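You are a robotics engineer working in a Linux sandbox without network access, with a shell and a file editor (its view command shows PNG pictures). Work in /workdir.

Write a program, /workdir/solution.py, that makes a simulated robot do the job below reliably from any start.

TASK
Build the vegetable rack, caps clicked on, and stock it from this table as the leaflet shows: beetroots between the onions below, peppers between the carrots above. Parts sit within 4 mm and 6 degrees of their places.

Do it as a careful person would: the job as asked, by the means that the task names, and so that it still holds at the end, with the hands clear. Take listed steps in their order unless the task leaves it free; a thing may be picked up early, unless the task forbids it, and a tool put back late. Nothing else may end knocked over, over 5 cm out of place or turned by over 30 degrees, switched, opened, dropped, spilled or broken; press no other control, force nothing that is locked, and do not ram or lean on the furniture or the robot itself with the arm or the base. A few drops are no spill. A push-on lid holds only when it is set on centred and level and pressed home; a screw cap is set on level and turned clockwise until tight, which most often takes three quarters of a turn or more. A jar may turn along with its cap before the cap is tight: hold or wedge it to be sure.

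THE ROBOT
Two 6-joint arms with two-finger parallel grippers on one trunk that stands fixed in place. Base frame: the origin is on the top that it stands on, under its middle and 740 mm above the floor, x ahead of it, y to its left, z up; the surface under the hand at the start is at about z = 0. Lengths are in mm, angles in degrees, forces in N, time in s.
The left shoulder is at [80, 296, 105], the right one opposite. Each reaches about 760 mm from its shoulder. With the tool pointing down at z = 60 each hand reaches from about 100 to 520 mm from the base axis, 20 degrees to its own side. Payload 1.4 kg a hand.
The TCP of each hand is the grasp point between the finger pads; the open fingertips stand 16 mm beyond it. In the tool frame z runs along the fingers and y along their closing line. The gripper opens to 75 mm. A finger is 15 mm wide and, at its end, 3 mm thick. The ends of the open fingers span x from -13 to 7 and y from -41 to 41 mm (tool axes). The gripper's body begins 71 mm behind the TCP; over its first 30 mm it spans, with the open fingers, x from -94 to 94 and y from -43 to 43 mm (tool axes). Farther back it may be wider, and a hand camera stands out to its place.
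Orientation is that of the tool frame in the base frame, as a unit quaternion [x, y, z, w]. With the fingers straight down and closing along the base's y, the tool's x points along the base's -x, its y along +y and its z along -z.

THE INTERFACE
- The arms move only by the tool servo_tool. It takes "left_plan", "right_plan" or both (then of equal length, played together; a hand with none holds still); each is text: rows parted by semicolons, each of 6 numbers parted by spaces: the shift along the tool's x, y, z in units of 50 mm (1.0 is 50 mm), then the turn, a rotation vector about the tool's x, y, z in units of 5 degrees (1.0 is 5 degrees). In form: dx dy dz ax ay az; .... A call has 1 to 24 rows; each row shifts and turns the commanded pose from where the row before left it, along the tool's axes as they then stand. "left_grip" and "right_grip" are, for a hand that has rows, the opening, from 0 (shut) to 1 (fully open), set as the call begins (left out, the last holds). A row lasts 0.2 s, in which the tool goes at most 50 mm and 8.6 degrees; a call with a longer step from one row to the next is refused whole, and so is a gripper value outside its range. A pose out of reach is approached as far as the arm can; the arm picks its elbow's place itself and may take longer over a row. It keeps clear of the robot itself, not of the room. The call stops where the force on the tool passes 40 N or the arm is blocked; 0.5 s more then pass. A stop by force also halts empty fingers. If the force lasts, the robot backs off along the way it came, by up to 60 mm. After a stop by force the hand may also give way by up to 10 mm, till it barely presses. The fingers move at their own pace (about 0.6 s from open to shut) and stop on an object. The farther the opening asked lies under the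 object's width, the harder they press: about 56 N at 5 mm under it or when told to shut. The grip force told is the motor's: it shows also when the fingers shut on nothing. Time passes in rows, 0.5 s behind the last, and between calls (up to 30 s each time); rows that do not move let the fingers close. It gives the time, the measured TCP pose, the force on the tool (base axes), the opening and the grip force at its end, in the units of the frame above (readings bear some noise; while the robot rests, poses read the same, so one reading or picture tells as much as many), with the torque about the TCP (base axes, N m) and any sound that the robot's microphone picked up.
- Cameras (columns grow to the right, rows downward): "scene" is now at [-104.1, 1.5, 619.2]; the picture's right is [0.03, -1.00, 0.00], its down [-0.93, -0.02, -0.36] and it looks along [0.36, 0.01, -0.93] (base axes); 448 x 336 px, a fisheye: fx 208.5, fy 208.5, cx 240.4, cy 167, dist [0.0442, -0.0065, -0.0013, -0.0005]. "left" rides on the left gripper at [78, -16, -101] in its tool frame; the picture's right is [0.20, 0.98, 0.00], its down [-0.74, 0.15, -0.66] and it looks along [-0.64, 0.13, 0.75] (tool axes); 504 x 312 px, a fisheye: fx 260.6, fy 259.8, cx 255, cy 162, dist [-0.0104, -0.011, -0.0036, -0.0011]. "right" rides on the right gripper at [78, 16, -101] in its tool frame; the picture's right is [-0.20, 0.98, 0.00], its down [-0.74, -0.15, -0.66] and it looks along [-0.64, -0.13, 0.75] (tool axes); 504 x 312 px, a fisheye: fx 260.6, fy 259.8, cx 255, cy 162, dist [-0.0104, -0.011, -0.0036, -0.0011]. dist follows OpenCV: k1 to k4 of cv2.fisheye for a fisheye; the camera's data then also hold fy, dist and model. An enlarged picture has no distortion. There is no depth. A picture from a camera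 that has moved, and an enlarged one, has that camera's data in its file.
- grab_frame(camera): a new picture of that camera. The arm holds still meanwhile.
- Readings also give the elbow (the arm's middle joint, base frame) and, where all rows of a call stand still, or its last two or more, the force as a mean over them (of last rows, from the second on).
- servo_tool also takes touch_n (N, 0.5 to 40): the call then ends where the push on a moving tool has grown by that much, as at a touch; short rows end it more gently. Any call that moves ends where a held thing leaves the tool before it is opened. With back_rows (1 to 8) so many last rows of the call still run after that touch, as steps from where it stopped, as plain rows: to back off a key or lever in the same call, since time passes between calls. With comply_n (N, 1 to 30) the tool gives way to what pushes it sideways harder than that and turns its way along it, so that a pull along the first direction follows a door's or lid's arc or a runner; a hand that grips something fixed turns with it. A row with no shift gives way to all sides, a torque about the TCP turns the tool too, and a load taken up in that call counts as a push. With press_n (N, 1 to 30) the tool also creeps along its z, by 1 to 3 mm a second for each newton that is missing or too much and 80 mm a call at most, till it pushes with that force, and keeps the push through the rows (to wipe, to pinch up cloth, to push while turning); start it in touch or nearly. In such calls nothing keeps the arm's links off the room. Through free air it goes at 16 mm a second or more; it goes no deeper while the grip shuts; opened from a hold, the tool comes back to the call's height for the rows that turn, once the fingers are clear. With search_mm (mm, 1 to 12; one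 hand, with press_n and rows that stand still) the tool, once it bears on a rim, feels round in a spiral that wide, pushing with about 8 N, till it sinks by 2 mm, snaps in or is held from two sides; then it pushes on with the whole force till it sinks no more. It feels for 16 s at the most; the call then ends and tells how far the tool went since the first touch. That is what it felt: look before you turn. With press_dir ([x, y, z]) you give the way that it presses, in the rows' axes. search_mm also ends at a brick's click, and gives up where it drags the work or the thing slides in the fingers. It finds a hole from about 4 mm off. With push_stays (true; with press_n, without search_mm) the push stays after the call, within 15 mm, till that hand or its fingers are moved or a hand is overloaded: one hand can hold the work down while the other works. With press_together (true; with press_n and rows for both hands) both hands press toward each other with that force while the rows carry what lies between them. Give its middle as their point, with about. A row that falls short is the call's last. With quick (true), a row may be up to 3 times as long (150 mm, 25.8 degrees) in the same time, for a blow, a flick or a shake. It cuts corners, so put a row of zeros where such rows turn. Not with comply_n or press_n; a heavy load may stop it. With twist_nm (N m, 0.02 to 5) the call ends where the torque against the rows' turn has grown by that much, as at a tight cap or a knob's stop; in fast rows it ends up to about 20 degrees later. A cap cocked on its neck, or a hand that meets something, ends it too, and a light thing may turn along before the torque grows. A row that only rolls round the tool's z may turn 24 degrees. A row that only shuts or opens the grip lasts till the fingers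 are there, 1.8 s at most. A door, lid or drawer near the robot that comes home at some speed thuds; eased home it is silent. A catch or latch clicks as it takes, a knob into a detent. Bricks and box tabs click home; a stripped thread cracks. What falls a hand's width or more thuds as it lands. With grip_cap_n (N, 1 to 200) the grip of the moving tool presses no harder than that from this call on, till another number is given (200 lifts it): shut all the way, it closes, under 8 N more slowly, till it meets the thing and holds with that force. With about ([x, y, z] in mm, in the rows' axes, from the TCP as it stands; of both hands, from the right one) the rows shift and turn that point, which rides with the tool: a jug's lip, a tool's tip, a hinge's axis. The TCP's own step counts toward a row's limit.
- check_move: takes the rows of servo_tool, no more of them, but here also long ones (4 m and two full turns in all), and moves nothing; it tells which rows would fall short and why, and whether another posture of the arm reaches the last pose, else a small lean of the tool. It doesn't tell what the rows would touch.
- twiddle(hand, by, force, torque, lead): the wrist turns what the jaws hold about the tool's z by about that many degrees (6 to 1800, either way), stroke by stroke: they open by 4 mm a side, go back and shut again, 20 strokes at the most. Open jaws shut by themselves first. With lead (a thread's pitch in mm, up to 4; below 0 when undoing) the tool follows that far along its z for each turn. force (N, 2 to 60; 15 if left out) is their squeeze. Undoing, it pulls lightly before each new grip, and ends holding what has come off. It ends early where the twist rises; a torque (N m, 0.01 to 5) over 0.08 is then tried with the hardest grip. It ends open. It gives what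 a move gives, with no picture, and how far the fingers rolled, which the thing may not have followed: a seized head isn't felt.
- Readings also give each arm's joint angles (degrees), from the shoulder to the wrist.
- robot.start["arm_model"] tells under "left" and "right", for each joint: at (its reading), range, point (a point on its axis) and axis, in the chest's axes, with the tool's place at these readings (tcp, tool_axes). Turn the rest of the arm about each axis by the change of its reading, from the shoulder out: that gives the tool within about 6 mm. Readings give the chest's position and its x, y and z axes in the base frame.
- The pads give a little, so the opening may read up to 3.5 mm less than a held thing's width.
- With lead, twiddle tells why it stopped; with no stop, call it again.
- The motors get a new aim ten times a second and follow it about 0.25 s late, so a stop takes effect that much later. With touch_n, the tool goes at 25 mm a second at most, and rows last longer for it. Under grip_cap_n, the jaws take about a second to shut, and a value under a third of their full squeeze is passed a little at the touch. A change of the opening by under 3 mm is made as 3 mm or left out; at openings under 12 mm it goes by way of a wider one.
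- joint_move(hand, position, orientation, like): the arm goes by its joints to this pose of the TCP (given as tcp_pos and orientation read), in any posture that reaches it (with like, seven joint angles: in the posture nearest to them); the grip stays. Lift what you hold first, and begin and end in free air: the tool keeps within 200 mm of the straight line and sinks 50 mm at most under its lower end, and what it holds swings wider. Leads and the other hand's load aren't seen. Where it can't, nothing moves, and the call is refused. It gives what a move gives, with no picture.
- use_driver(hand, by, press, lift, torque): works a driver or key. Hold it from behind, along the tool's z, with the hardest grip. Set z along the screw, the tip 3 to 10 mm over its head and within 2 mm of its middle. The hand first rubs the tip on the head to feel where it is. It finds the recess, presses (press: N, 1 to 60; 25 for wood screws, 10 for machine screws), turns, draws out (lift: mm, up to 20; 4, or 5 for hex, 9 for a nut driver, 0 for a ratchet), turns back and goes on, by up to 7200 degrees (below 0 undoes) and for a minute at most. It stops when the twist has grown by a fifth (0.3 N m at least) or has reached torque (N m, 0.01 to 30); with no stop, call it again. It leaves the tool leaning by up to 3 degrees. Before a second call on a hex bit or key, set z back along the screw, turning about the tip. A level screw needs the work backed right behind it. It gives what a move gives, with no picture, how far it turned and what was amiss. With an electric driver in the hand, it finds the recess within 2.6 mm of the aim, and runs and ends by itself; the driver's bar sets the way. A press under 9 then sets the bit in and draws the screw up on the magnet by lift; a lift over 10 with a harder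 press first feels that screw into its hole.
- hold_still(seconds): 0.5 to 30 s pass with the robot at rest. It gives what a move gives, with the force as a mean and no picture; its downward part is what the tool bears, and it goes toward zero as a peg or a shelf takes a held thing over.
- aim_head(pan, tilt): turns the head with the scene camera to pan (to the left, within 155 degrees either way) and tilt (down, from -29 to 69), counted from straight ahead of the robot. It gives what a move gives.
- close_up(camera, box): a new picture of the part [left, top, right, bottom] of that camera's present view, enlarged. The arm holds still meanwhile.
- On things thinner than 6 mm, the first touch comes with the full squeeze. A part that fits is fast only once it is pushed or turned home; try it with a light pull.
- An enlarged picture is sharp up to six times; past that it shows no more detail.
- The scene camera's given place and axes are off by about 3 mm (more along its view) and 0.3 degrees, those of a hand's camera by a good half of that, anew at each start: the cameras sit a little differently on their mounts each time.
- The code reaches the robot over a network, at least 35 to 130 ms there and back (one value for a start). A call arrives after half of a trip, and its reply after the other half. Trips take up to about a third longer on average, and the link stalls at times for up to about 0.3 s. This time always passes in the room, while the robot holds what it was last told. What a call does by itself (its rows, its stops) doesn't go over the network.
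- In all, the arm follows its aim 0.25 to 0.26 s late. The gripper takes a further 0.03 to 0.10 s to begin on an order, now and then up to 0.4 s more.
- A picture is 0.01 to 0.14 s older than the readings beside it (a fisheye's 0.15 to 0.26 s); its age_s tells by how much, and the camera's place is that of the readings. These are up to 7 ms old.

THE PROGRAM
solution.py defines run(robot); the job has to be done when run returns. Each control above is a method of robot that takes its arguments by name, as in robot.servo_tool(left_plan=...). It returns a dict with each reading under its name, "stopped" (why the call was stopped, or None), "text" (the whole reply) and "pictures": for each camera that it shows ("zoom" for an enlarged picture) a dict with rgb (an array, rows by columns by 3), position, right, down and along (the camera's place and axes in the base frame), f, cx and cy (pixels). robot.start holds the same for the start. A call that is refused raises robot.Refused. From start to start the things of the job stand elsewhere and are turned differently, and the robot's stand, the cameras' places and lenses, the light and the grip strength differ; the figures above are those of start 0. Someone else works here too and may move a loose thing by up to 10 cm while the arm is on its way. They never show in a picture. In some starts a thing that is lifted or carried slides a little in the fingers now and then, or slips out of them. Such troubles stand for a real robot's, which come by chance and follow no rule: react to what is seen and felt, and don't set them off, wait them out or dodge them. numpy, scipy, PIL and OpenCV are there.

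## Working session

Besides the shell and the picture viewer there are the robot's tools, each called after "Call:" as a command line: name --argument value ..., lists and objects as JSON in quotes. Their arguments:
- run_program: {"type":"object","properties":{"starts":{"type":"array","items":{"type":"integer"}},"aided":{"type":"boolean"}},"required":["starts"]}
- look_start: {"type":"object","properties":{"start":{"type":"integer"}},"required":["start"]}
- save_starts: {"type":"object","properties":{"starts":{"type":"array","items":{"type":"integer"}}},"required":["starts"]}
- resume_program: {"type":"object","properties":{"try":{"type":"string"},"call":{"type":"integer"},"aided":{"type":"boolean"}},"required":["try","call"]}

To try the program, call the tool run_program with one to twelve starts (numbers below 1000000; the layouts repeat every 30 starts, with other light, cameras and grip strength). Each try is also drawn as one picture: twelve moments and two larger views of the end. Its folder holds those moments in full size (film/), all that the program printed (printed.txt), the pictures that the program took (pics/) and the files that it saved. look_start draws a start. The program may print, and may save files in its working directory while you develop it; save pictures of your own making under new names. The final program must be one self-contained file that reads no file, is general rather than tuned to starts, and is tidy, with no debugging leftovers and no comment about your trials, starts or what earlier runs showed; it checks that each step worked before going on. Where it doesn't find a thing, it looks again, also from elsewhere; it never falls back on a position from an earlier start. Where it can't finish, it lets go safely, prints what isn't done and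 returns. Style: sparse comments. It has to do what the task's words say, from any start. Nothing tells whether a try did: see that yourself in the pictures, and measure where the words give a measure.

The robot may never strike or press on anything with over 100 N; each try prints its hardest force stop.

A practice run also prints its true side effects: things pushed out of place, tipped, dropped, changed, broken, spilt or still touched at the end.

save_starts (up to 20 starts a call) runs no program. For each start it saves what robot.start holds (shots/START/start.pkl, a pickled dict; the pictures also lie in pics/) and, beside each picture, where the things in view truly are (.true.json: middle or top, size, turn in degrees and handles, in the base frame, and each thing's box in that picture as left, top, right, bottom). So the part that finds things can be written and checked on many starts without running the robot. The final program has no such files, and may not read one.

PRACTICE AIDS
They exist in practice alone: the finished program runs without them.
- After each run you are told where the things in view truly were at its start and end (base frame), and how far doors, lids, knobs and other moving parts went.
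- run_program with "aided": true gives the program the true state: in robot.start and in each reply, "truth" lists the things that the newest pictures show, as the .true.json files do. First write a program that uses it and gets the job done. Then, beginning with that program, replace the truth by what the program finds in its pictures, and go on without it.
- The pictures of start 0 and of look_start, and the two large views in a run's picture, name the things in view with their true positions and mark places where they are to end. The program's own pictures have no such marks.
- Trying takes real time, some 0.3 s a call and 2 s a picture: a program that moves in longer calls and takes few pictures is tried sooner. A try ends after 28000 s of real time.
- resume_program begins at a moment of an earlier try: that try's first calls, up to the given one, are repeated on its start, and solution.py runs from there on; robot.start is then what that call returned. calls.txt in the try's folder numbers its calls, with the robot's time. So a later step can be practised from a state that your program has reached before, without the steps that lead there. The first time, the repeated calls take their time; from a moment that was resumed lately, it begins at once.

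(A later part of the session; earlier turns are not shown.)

View /workdir/runs/016_start0/film.png

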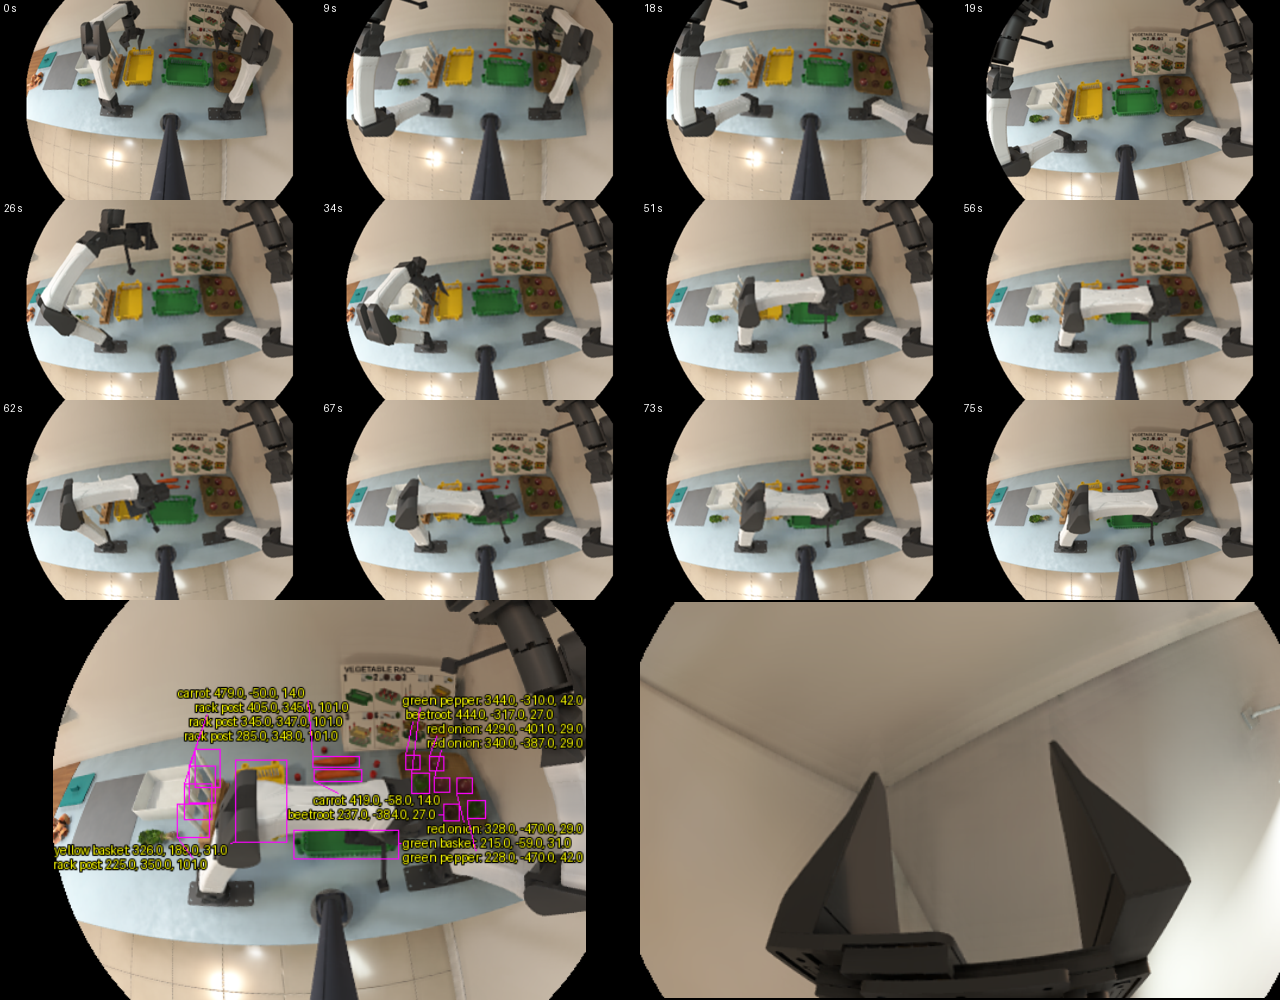

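```bash
cd /workdir; grep -E "CHOOSE|cam448|learn" runs/016_start0/printed.txt | cut -c1-150
```

```text
[9 19s]    fit green cam448 m0.85 (292.8 -86.2 -3.5 h87.4 t0.2) moved [ 2.2 -1.5 -3.5  0.1 -0.2 -0.5] sd [0.5 0.4 0.6 0.2 0.3 0.1]
[10 19s]    fit yellow cam448 m0.98 (330.6 189.1 -5.4 h-178.8 t0.4) moved [ 4.6  1.1 -5.4 -0.1 -0.4 -0.3] sd [0.7 0.5 0.9 0.3 0.2 0.1]
[11 19s]    fit green cam448 m0.83 (291.3 -85.0 0.0 h87.3 t0.0) moved [ 0.4  0.1  0.   0.  -0.  -0.1] sd [0.4 0.4 0.1 0.  0.  0.1]
[12 19s]    fit yellow cam448 m0.95 (328.1 189.8 -0.0 h-178.6 t0.0) moved [-0.6 -0.4 -0.  -0.  -0.   0.2] sd [0.4 0.4 0.1 0.  0.  0.1]
[13 19s]    fit holder cam448 m0.84 (318.8 349.1 -0.0 h-1.6 t0.0) moved [-1.1 -0.9 -0.  -0.  -0.   0.3] sd [0.4 0.4 0.1 0.  0.  0.1]
[17 19s] CHOOSE left post (228.8 351.6 6.0 h-1.6 t0.0) -> (235.4 -209.0 14.0 h87.3 t0.0) cost 0.7 1.1 pitch 45 [  2.3 -52.2 140.1  54.9 117.4  31.3] [
[20 30s]    fit green cam448 m0.72 (291.2 -85.0 0.0 h87.3 t0.0) moved [-0.1 -0.  -0.   0.  -0.  -0. ] sd [0.4 0.4 0.1 0.  0.  0.1]
[21 30s]    learn left 1 miss [ 2.6  8.9  4.5  0.7 -1.  -1.6] tcp moved [2.5 8.2 4.6] left [ 0.1 -0.   0.1  0.   0.  -0. ]
[23 34s]    fit yellow cam448 m0.95 (327.6 189.5 -0.0 h-178.7 t0.0) moved [-0.5 -0.3  0.   0.  -0.  -0.1] sd [0.4 0.4 0.1 0.  0.  0.1]
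[24 34s]    learn left 2 miss [ 4.6 -3.6  2.5 -0.8  0.7 -0.3] tcp moved [ 5.1 -3.2  1.6] left [ 0.1  0.   0.5 -0.2  0.1 -0.2]
[27 43s]    fit green cam448 m0.81 (291.2 -85.0 0.0 h87.3 t0.0) moved [ 0. -0.  0.  0. -0.  0.] sd [0.4 0.4 0.1 0.  0.  0.1]
[28 43s]    learn left 3 miss [0.5 1.9 0.8 0.4 0.4 0.1] tcp moved [ 0.5  1.2 -0.2] left [0.5 0.5 0.4 0.1 0.2 0.1]
[31 51s]    fit green cam448 m0.08 (280.0 -79.5 -0.0 h82.8 t0.0) moved [-11.3   5.5  -0.    0.   -0.   -4.6] sd [0.9 0.5 0.1 0.  0.  0.4]
[35 54s]    fit green cam448 m0.00 (291.2 -85.0 0.0 h87.3 t0.0) moved [0. 0. 0. 0. 0. 0.] sd [4.  4.  0.1 0.  0.  2. ]
[38 56s]    fit green cam448 m0.00 (291.2 -85.0 0.0 h87.3 t0.0) moved [0. 0. 0. 0. 0. 0.] sd [4.  4.  0.1 0.  0.  2. ]
[41 58s]    fit green cam448 m0.00 (291.2 -85.0 0.0 h87.3 t0.0) moved [0. 0. 0. 0. 0. 0.] sd [4.  4.  0.1 0.  0.  2. ]
[45 62s]    fit yellow cam448 m0.90 (327.4 189.4 0.0 h-178.7 t0.0) moved [-0.2 -0.   0.   0.  -0.   0. ] sd [0.4 0.4 0.1 0.  0.  0.1]
[46 62s]    learn left 4 miss [-2.8 -5.7 -2.   0.2  0.5  0.4] tcp moved [-1.1 -1.4 -4.1] left [-0.2 -2.7 -0.4  0.2  0.2  0.3]
[49 66s]    fit green cam448 m0.03 (280.1 -75.5 0.0 h84.5 t0.0) moved [-11.2   9.5  -0.   -0.   -0.   -2.8] sd [1.4 0.5 0.1 0.  0.  1.8]
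[53 69s]    fit green cam448 m0.00 (283.5 -88.6 0.0 h84.3 t0.0) moved [-7.7 -3.6 -0.   0.  -0.  -3. ] sd [2.9 3.1 0.1 0.  0.  1.8]
[57 72s]    fit green cam448 m0.00 (291.2 -85.0 0.0 h87.3 t0.0) moved [0. 0. 0. 0. 0. 0.] sd [4.  4.  0.1 0.  0.  2. ]
[60 74s]    fit green cam448 m0.00 (291.2 -85.0 0.0 h87.3 t0.0) moved [0. 0. 0. 0. 0. 0.] sd [4.  4.  0.1 0.  0.  2. ]
```

```bash
cd /workdir; ls; ls src dev tmp | head -100; wc -l src/*.py dev/*.py; cat build.sh
```

```text
build.sh
dev
pics
runs
shots
solution.py
src
start0
tmp
dev:
e1.py
e2.py
e3.py
e4.py
e5.py
fit0.py
harness.py
lib0.py
state.py
t1.py
t2.py
t3.py
t4.py

src:
p1_geometry.py
p2_vision.py
p3_arm.py
p4_plan.py
p5_table.py
p6_job.py

tmp:
a.png
b.png
c1.py
c2.py
cams.pkl
caps.py
carve.py
col.py
f1.py
f2.pkl
f2.py
f3.py
f4.py
g.py
h.py
hull.npy
k1.py
kin0.py
m0.png
m1.png
m2.png
mm.py
mont.py
o.py
o1
o2
o2.py
pk.py
r1.py
rect.py
t1.py
v1.py
v2.py
v3.py
v4.py
v5.py
  110 src/p1_geometry.py
  370 src/p2_vision.py
  295 src/p3_arm.py
  285 src/p4_plan.py
  203 src/p5_table.py
  213 src/p6_job.py
   19 dev/e1.py
   38 dev/e2.py
   21 dev/e3.py
   32 dev/e4.py
   11 dev/e5.py
  143 dev/fit0.py
  103 dev/harness.py
   94 dev/lib0.py
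    3 dev/state.py
    5 dev/t1.py
    7 dev/t2.py
   12 dev/t3.py
   23 dev/t4.py
 1987 total
#!/bin/sh
# build.sh            -> final program
# build.sh dev/tN.py  -> with the development harness
cd /workdir
if [ -n "$1" ]; then cat src/p*.py dev/harness.py "$@" > solution.py; else cat src/p*.py > solution.py; fi
python3 -c "import ast;ast.parse(open('solution.py').read())" && wc -l solution.py
```

```bash
cd /workdir; cat src/p1_geometry.py src/p2_vision.py
```

```text
"""Builds the vegetable rack and stocks it as the leaflet shows.

Lengths are in mm and angles in degrees. A pose is a 4 x 4 matrix, and a step
is a shift followed by a rotation vector, both along the world's axes.
"""
import copy
import itertools

import cv2
import numpy as np
from scipy.sparse.csgraph import dijkstra
from scipy.spatial.transform import Rotation

norm = np.linalg.norm


class Setback(Exception):
    """A step did not work out; the table has to be looked at again."""


# ---------------------------------------------------------------- geometry

def shift(x=0.0, y=0.0, z=0.0):
    place = np.stack(np.broadcast_arrays(x, y, z), -1)
    pose = np.tile(np.eye(4), place.shape[:-1] + (1, 1))
    pose[..., :3, 3] = place
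    return pose


def turn(axis, angle):
    i, j = {"x": (1, 2), "y": (2, 0), "z": (0, 1)}[axis]
    angle = np.radians(angle)
    pose = np.tile(np.eye(4), np.shape(angle) + (1, 1))
    pose[..., i, i] = pose[..., j, j] = np.cos(angle)
    pose[..., j, i] = np.sin(angle)
    pose[..., i, j] = -np.sin(angle)
    return pose


def inv(pose):
    return np.linalg.inv(pose)


def apply(pose, points):
    return np.asarray(points) @ np.swapaxes(pose[..., :3, :3], -1, -2) + pose[..., None, :3, 3]


def unit(vectors):
    return vectors / (norm(vectors, axis=-1, keepdims=True) + 1e-12)


def stepped(pose, step):
    step = np.asarray(step, float)
    spin = Rotation.from_rotvec(step[..., 3:].reshape(-1, 3), degrees=True).as_matrix()
    result = shift(*np.moveaxis(pose[..., :3, 3] + step[..., :3], -1, 0))
    result[..., :3, :3] = spin.reshape(step.shape[:-1] + (3, 3)) @ pose[..., :3, :3]
    return result


def step_between(a, b):
    spin = b[..., :3, :3] @ np.swapaxes(a[..., :3, :3], -1, -2)
    angles = Rotation.from_matrix(spin.reshape(-1, 3, 3)).as_rotvec(degrees=True)
    return np.concatenate([b[..., :3, 3] - a[..., :3, 3], angles.reshape(spin.shape[:-1])], -1)


def distance(a, b):
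    return norm(a[..., :3, 3] - b[..., :3, 3], axis=-1)


def tilt(pose):
    return np.degrees(np.arccos(np.clip(pose[..., 2, 2], -1, 1)))


def heading(pose):
    return np.degrees(np.arctan2(pose[..., 1, 0], pose[..., 0, 0]))


def levelled(pose, height):
    return shift(pose[0, 3], pose[1, 3], height) @ turn("z", heading(pose))


def grid(*axes):
    return np.array(list(itertools.product(*axes)), float)


def span(reach, pitch):
    count = int(reach / pitch)
    return pitch * np.arange(-count, count + 1)


def spread(frame, sigmas):
    """Covariance of a step, from sigmas along and about the axes of frame."""
    gain = np.kron(np.eye(2), frame[:3, :3]) * sigmas
    return gain @ gain.T


def carried(cover, source, target):
    """The covariance of a step of source, as it shows at target."""
    gain = np.eye(6)
    gain[:3, 3:] = np.radians(np.cross(np.eye(3), target[:3, 3] - source[:3, 3]).T)
    return gain @ cover @ gain.T


def slopes(function, at, size=0.01):
    """Derivative of a pose with respect to each of its parameters, as steps."""
    return step_between(function(at), function(at + size * np.eye(len(at)))).T / size


def ramp(value, zero, one):
    return np.clip((value - zero) / (one - zero), 0, 1)


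# ------------------------------------------------------------------ shapes

class Shape:
    """A thing as a union of convex parts, true to rough mm; edges mislead inside a box of half size blurred."""

    def __init__(self, colour, parts, rough=0.1, blurred=(0, 0, 0)):
        self.colour, self.rough, self.blurred = colour, rough, blurred
        self.points = np.vstack(parts)
        self.cuts = np.cumsum([0] + [len(part) for part in parts])


def ring(radius, z, centre=(0, 0), count=32):
    angle = np.arange(count) * 2 * np.pi / count
    return np.c_[centre[0] + radius * np.cos(angle), centre[1] + radius * np.sin(angle), np.full(count, z)]


def turned(profile, centre=(0, 0)):
    return np.vstack([ring(radius, z, centre) for z, radius in profile])


def ball(radius):
    angle = np.radians(np.arange(-82.5, 90, 15))
    return turned(zip(radius * np.sin(angle), radius * np.cos(angle)))


def bars(length, width, low, high, count=8):
    ends = np.linspace(-length / 2, length / 2, count + 1)
    return [grid(pair, (-width / 2, width / 2), (low, high)) for pair in zip(ends, ends[1:])]


def basket_wall(z, out):
    """Half length, half width and corner radius of a basket's wall."""
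    grown = 0.099 * z + out
    return 107.5 + grown, 72.7 + grown, 10.7 + grown


def rounded_loop(a, b, radius, z):
    pieces = []
    for k, sign in enumerate(((1, 1), (-1, 1), (-1, -1), (1, -1))):
        angle = np.radians(90 * k + np.linspace(0, 90, 6))
        arc = np.multiply(sign, (a - radius, b - radius)) + radius * np.c_[np.cos(angle), np.sin(angle)]
        following = arc[-1] * ((1, -1) if k % 2 else (-1, 1))
        pieces += [arc, np.linspace(arc[-1], following, 9 if k % 2 else 13)[1:-1]]
    loop = np.vstack(pieces)
    return np.c_[loop, np.full(len(loop), z)]


def basket_shape(colour, lug_radius, lug_foot):
    half, low, high = 0.92, 14.45, 47.8
    parts = []

    def band(loops, indices=None):
        for i in indices or range(len(loops[0])):
            parts.append(np.array([loop[j] for loop in loops for j in (i - 1, i)]))

    def wall(z, out):
        return rounded_loop(*basket_wall(z, out), z)

    parts.append(np.vstack([wall(0, 0), wall(3, 0)]))
    band([wall(0, 0), wall(0, -2 * half), wall(low, half), wall(low, -half)])
    band([wall(z, out) for z in (high, 59.8) for out in (-half, half)])
    band([rounded_loop(114.8 + x, 79.9 + x, 18 + x, 59.8 + y) for x, y, _ in ring(2.1, 0, count=12)])
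    slots = ((15, 12.55, 6.28), (10, 11.83, 5.7))
    for side in range(4):
        (count, pitch, width), other = slots[side % 2], slots[1 - side % 2]
        first = (1 - count) / 2 * pitch - width / 2
        faces = []
        for z, out in itertools.product((low, high), (-half, half)):
            a, b, radius = basket_wall(z, out)
            a, b = (b, a) if side % 2 else (a, b)
            angle = np.radians(np.linspace(180, 90, 4))
            line = [(-a, (other[0] - 1) / 2 * other[1] + other[2] / 2)]
            line += list(np.c_[radius - a + radius * np.cos(angle), b - radius + radius * np.sin(angle)])
            line += [(first + k * pitch + e, b) for k in range(count) for e in (0, width)]
            faces.append(apply(turn("z", 90 * side), np.c_[line, np.full(len(line), z)]))
        band(faces, [*range(1, 6), *range(7, len(faces[0]), 2)])
    for x, y in LUGS:
        parts.append(turned([(lug_foot, lug_radius), (RIM, lug_radius)], (x, y)))
        parts.append(grid((x, np.sign(x) * 113), (y - 1.5, y + 1.5), (lug_foot + 2, RIM - 2)))
    return Shape(colour, parts, blurred=(112, 80, 12))


LUGS = grid((-126.5, 126.5), (-50, 50))
RIM, FLOOR, RING_FOOT = 62.0, 3.0, 43.8
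POST_LENGTH, SHOULDER = 190.0, 160.0
HOLDER_PLACES, HOLDER_FLOOR = (-90, -30, 30, 90), 6.0

SHAPES = {
    "green": basket_shape("green", 11.5, 0.0),
    "yellow": basket_shape("yellow", 12.0, RING_FOOT),
    "holder": Shape("wood", bars(240, 64, 0, 5) + bars(231, 40, 0, 35.5)),
    "post": Shape("white", [turned([(z, 7.5), (z + 20, 7.5)]) for z in range(0, 160, 20)]
                  + [turned([(SHOULDER, 4.8), (186, 4.8), (POST_LENGTH, 2.4)])]),
    "cap": Shape("red", [turned([(0, 11.5), (16.5, 11.5), (18, 10)])]),
    "onion": Shape("purple", [ball(25)], 0.8),
    "beetroot": Shape("purple", [ball(23)], 1.0),
    "pepper": Shape("pepper", [turned([(-37, 12), (-30, 19), (-12, 24), (8, 26), (18, 24), (25, 16)])], 1.2),
    "carrot": Shape("orange", [turned([(-82, 3), (-76, 6.5), (-40, 10.5), (0, 13.5), (40, 15.5), (56, 14.5),
                                       (62, 8)])], 1.0),
}


# ------------------------------------------------------------------ vision

# Limits (from 0 to 1, from 1 to 0) on magenta = log(rb / gg) and warmth = log(r / b) / 2.
COLOURS = {
    "green": {"magenta": (-9, -8, -0.8, -0.3), "warmth": (-9, -8, 0.15, 0.35)},
    "yellow": {"magenta": (-9, -8, -0.8, -0.4), "warmth": (0.3, 0.55, 8, 9), "redness": (-0.05, 0.1, 8, 9)},
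    "pepper": {"magenta": (-9, -8, -0.65, -0.4), "warmth": (0.1, 0.22, 8, 9), "redness": (-9, -8, 0.03, 0.15)},
    "orange": {"magenta": (-0.8, -0.55, 0.3, 0.6), "warmth": (0.5, 0.65, 8, 9)},
    "red": {"magenta": (0.45, 0.8, 8, 9), "warmth": (0.3, 0.5, 8, 9)},
    "purple": {"magenta": (-0.14, -0.02, 8, 9), "warmth": (0.12, 0.24, 0.62, 0.75)},
    "dusky": {"magenta": (-0.65, -0.4, 8, 9), "redness": (-0.12, 0.05, 8, 9), "warmth": (0.08, 0.2, 0.62, 0.75)},
    "wood": {"magenta": (-0.55, -0.4, 0.03, 0.15), "warmth": (0.16, 0.28, 0.62, 0.75)},
    "white": {"magenta": (-0.6, -0.35, 0.05, 0.2), "warmth": (-0.12, -0.04, 0.3, 0.4), "light": (50, 70, 998, 999)},
}
SCATTER = np.random.default_rng(0).normal(size=(2000, 6)) * np.linspace(0, 1, 2000)[:, None] ** 0.2


class Shot:
    """A picture with its camera's pose, the doubt in that pose and the robot's outline."""

    def __init__(self, picture, pose, doubt):
        self.rgb = picture["rgb"].astype(np.float32)
        self.size = np.array(self.rgb.shape[1::-1])
        self.focal = np.array([picture["f"], picture.get("fy", picture["f"])])
        self.centre = np.array([picture["cx"], picture["cy"]]) - 0.5
        self.bend = picture["dist"] if picture.get("model") == "fisheye" else None
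        self.pose, self.doubt = pose, doubt
        self.hidden = np.zeros(self.rgb.shape[:2], np.uint8)
        smooth = cv2.GaussianBlur(self.rgb, (0, 0), 0.7)
        r, g, b = np.moveaxis(np.log(smooth + 6), -1, 0)
        self.maps = {"magenta": r + b - 2 * g, "warmth": (r - b) / 2, "redness": r - g, "light": smooth.max(-1)}

    @property
    def eye(self):
        return self.pose[:3, 3]

    def colour(self, name):
        if name not in self.maps:
            self.maps[name] = np.min([np.minimum(ramp(self.maps[key], a, b), ramp(self.maps[key], d, c))
                                      for key, (a, b, c, d) in COLOURS[name].items()], 0)
        return self.maps[name]

    def pixels(self, points):
        local = (points - self.eye) @ self.pose[:3, :3]
        flat, depth = local[..., :2], local[..., 2:]
        if self.bend is None:
            return self.centre + self.focal * flat / np.maximum(depth, 1)
        radius = norm(flat, axis=-1, keepdims=True) + 1e-9
        angle = np.minimum(np.arctan2(radius, depth), 1.5)
        angle = angle * np.polyval([*self.bend[::-1], 1], angle ** 2)
        return self.centre + self.focal * flat * angle / radius

    def sample(self, image, pixels, how=cv2.INTER_LINEAR):
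        flat = np.asarray(pixels, np.float32).reshape(-1, 2)
        padded = np.resize(flat, (len(flat) // 1024 + 1, 1024, 2))
        values = cv2.remap(image, padded, None, how, borderMode=cv2.BORDER_REPLICATE)
        return values.reshape((-1,) + image.shape[2:])[:len(flat)].reshape(pixels.shape[:-1] + image.shape[2:])

    def shows(self, pixels, border=3):
        inside = ((pixels >= border) & (pixels < self.size - 1 - border)).all(-1)
        return inside & (self.sample(self.hidden, pixels, cv2.INTER_NEAREST) == 0)

    def without(self, parts):
        """The same picture, with what the convex parts cover counted as unseen."""
        shot = copy.copy(self)
        shot.hidden = self.hidden.copy()
        for part in parts:
            front = part[(part - self.eye) @ self.pose[:3, 2] > 12]
            if len(front) > 2:
                corners = np.clip(self.pixels(front), -20000, 20000).astype(np.int32)
                cv2.fillConvexPoly(shot.hidden, cv2.convexHull(corners), 1)
        return shot

    def tinted(self, region):
        """The same picture, allowing for the green light on purple things within a convex region."""
        shot = copy.copy(self)
        inside = self.without([region]).hidden > self.hidden
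        shot.maps = {**self.maps, "purple": np.where(inside, self.colour("dusky"), self.colour("purple"))}
        return shot

    def seen_share(self, shape, pose):
        return self.shows(self.pixels(apply(pose, shape.points))).mean()

    def box(self, points, margin):
        """A square part of the picture round points, for an enlarged picture."""
        pixels = np.clip(self.pixels(points), 0, self.size)
        low, high = pixels.min(0), pixels.max(0)
        size = np.minimum(max((high - low).max() + 2 * margin, self.size[0] / 6), self.size)
        corner = np.clip((low + high - size) / 2, 0, self.size - size)
        return [int(value) for value in (*corner, *(corner + size))]

    def plan(self, name, height, area, pitch):
        """The map of that name as seen from above, at a height; also the points looked at."""
        xs, ys = (np.arange(low, high, pitch) for low, high in area)
        points = np.stack(np.broadcast_arrays(xs[:, None], ys, height), -1)
        pixels = self.pixels(points)
        return self.sample(self.colour(name), pixels) * self.shows(pixels, 0), points

    def outline(self, shape, pose, gap=1.4, pitch=4.0):
        """Points of the shape's silhouette that have gap pixels free outside, with pixels and normals."""
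        pixels = np.clip(self.pixels(apply(pose, shape.points)), -2500, 2500).astype(np.float32)
        fine = np.round((pixels * 3 + 1) * 16).astype(np.int32)
        mask = np.zeros(self.size[::-1] * 3, np.uint8)
        edges = []
        for first, last in zip(shape.cuts, shape.cuts[1:]):
            hull = first + cv2.convexHull(pixels[first:last], returnPoints=False)[:, 0]
            cv2.fillConvexPoly(mask, fine[hull], 1, 8, 4)
            edges.append(np.c_[hull, np.append(hull[1:], hull[0])])
        a, b = np.vstack(edges).T
        along = pixels[b] - pixels[a]
        length = norm(along, axis=1)
        run = np.cumsum(length)
        marks = np.arange(pitch / 2, run[-1], pitch)
        k = np.searchsorted(run, marks)
        share = ((run[k] - marks) / length[k])[:, None]
        points = shape.points[a[k]] * share + shape.points[b[k]] * (1 - share)
        normals = unit(along[k, ::-1] * (1, -1))
        spots = self.pixels(apply(pose, points))
        probes = spots[:, None] + np.r_[-1.4, np.linspace(0.6, gap, 6)][:, None] * normals[:, None]
        covered = self.sample(mask, probes * 3 + 1, cv2.INTER_NEAREST) > 0
        good = covered[:, 0] & ~covered[:, 1:].any(1) & self.shows(spots) & self.shows(probes[:, 0])
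        good &= (np.abs(points) >= shape.blurred).any(1)
        return points[good], spots[good], normals[good]

    def edges(self, colour, spots, normals, reach):
        """Where the edge lies along each normal, to a fraction of a pixel, and whether it is clear."""
        offsets = np.arange(-reach - 2, reach + 2.1, 0.5)
        lines = spots[:, None] + offsets[:, None] * normals[:, None]
        inner = np.r_[np.ones(4), np.zeros(5)][None].astype(np.float32) / 4
        drop = inner - inner[:, ::-1]
        share = self.sample(self.colour(colour), lines)
        if colour == "white":
            contrast = norm(cv2.filter2D(self.sample(self.rgb, lines), -1, drop), axis=-1)
            strength = cv2.filter2D(share, -1, inner) * contrast / (contrast + 9)
        else:
            strength = cv2.filter2D(share, -1, drop)
        strength, offsets = strength[:, 4:-4], offsets[4:-4]
        best = np.argmax(strength * (1 - 0.3 * np.abs(offsets) / reach), 1)
        found = spots + offsets[best, None] * normals
        near = np.arange(-2, 2.1, 0.25)
        rgb = self.sample(self.rgb, found[:, None] + near[:, None] * normals[:, None], cv2.INTER_CUBIC)
        if colour != "white":
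            rgb = rgb - 0.7 * rgb.mean(-1, keepdims=True)
        across = rgb[:, -3:].mean(1) - rgb[:, :3].mean(1)
        slope = np.maximum(np.einsum("ijk,ik->ij", np.diff(rgb, axis=1), across), 0) ** 2
        found = found + (slope @ (near[1:] - 0.125) / (slope.sum(1) + 1e-9))[:, None] * normals
        return found, strength[np.arange(len(best)), best] > 0.45

    def scores(self, shape, pose, candidates, depths=(1.5, 4.0)):
        """How well the silhouette fits the picture at each of the candidate poses near pose."""
        points, spots, normals = self.outline(shape, pose, gap=8, pitch=3)
        if len(points) < 12:
            return np.zeros(len(candidates))
        keep = np.linspace(0, len(points) - 1, min(len(points), 90)).astype(int)
        points, normals = points[keep], normals[keep]
        zoom = self.focal[0] / distance(self.pose, pose)
        spots = self.pixels(apply(candidates, points))
        image, total, count = self.colour(shape.colour), 0, 0
        for depth in depths:
            inner, outer = (spots + sign * max(depth * zoom, 1) * normals for sign in (-1, 1))
            if shape.colour == "white":
                contrast = norm(self.sample(self.rgb, inner) - self.sample(self.rgb, outer), axis=-1)
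                value = self.sample(image, inner) * contrast / (contrast + 9)
            else:
                value = self.sample(image, inner) - 0.7 * self.sample(image, outer)
            seen = self.shows(inner) & self.shows(outer)
            for basket in {"green", "yellow"} - {shape.colour}:
                seen &= self.sample(self.colour(basket), inner) < 0.9
            total, count = total + (value * seen).sum(1), count + seen.sum(1)
        return total / np.maximum(count, 0.7 * len(depths) * len(points))

    def search(self, shape, pose, candidates, depths=(1.5, 4.0)):
        scores = self.scores(shape, pose, candidates, depths)
        return candidates[scores.argmax()], scores.max()

    def fit(self, shape, pose, cover, start=None, reaches=(6, 4, 3, 2, 2)):
        """Updates a pose and its covariance by the silhouette's edges; also tells the share that matched."""
        prior = inv(cover)
        nudges = np.vstack([np.zeros(6), 0.01 * np.eye(6)])
        now = pose if start is None else start
        slack = max(0.6, shape.rough * self.focal[0] / distance(self.pose, pose))
        for reach in np.maximum(reaches, round(3 * slack)):
            points, spots, normals = self.outline(shape, now, gap=1.4 if reach <= 3 else 2.5 * reach)
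            if len(points) < 12:
                return pose, cover, 0.0
            found, clear = self.edges(shape.colour, spots, normals, reach)
            for _ in range(3):
                misses = ((self.pixels(apply(stepped(now, nudges), points)) - found) * normals).sum(-1)
                rates = (misses[1:] - misses[0]) / 0.01
                weights = clear / (1 + (misses[0] / max(slack, reach / 4)) ** 2)
                weights *= min(1, 60 / (weights.sum() + 1e-9)) / slack ** 2
                info = (rates * weights) @ rates.T
                pull = rates @ (weights * misses[0]) + prior @ step_between(pose, now)
                now = stepped(now, -np.linalg.solve(info + prior, pull))
        matched = (clear & (np.abs(misses[0]) < 2 * slack)).sum() / max(len(points), 30)
        blur = inv(np.eye(6) + info @ carried(self.doubt, self.pose, now))
        cover = inv(prior + blur @ info)
        return stepped(pose, cover @ blur @ (info + prior) @ step_between(pose, now)), cover, matched

    def locate(self, shape, pose, cover):
        """Searches as far as cover allows, then fits."""
        root = np.linalg.cholesky(cover + carried(self.doubt, self.pose, pose))
        start, size = pose, np.ptp(shape.points, axis=0).min()
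        for scale, depth in ((1.4, min(size / 4, 8)), (0.35, 4)):
            start, _ = self.search(shape, start, stepped(start, scale * SCATTER @ root.T), (depth / 2.5, depth))
        return self.fit(shape, pose, cover, start)


def patches(share, points, closing=1):
    """The connected patches of a plan view, each as its points."""
    kernel = cv2.getStructuringElement(cv2.MORPH_ELLIPSE, (2 * closing + 1,) * 2)
    mask = cv2.morphologyEx((share > 0.5).astype(np.uint8), cv2.MORPH_CLOSE, kernel)
    mask = cv2.morphologyEx(mask, cv2.MORPH_OPEN, np.ones((3, 3), np.uint8))
    count, labels, stats, _ = cv2.connectedComponentsWithStats(mask)
    return [points[labels == k] for k in range(1, count) if stats[k, cv2.CC_STAT_AREA] > 20]


def frame_of(patch):
    """Pose, length and width of the smallest rectangle round a patch."""
    (x, y), (length, width), angle = cv2.minAreaRect(patch[:, :2].astype(np.float32))
    if width > length:
        length, width, angle = width, length, angle + 90
    return shift(x, y, patch[0, 2]) @ turn("z", angle), length, width


# How each loose thing may rest: its pose over the surface, and the height at which it looks widest.
RESTS = {
    "onion": [(shift(z=25), 25)],
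    "beetroot": [(shift(z=23), 23)],
    "pepper": [(shift(z=38), 35)],
    "carrot": [(shift(z=14) @ turn("y", 86), 14)],
    "cap": [(shift(), 9)],
}


def detect(shot, kind, floor, area):
    """Poses and scores of the things of a kind that rest at the height floor."""
    shape, found = SHAPES[kind], []
    size = np.ptp(shape.points, axis=0)
    for rest, middle in RESTS[kind]:
        for patch in patches(*shot.plan(shape.colour, floor + middle, area, 2), 2):
            if not 0.2 < 4 * len(patch) / (size[0] * size[2]) < 16:
                continue
            centre = shift(*patch.mean(0)[:2], floor)
            if tilt(rest) < 45:
                places = np.unique((patch[:, None, :2] + grid((-4, 4), (-4, 4))).reshape(-1, 2), axis=0)
                places = places[::len(places) // 2500 + 1]
                trials = [(centre @ rest, shift(places[:, 0], places[:, 1], floor) @ rest)]
            else:
                steps = grid(span(12, 2), span(12, 2), [0], [0], [0], span(9, 3))
                axis = np.linalg.eigh(np.cov(patch[:, :2].T))[1][:, 1]
                along = np.degrees(np.arctan2(axis[1], axis[0]))
                poses = [centre @ turn("z", along + flip) @ rest for flip in (0, 180)]
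                trials = [(pose, stepped(pose, steps)) for pose in poses]
            poses = np.vstack([candidates for _, candidates in trials])
            scores = np.concatenate([shot.scores(shape, *trial, (1.5, 4, size[0] / 4)) for trial in trials])
            while scores.max() > 0.45:
                best = scores.argmax()
                found.append((poses[best], scores[best]))
                scores[distance(poses, poses[best]) < max(size[0], 0.4 * size[2])] = 0
    return found


def purple_kind(shot, pose):
    spots = shot.pixels(pose[:3, 3] + grid(*[span(12, 6)] * 3))
    return "onion" if np.median(shot.sample(shot.maps["magenta"], spots)) > 0.25 else "beetroot"
```

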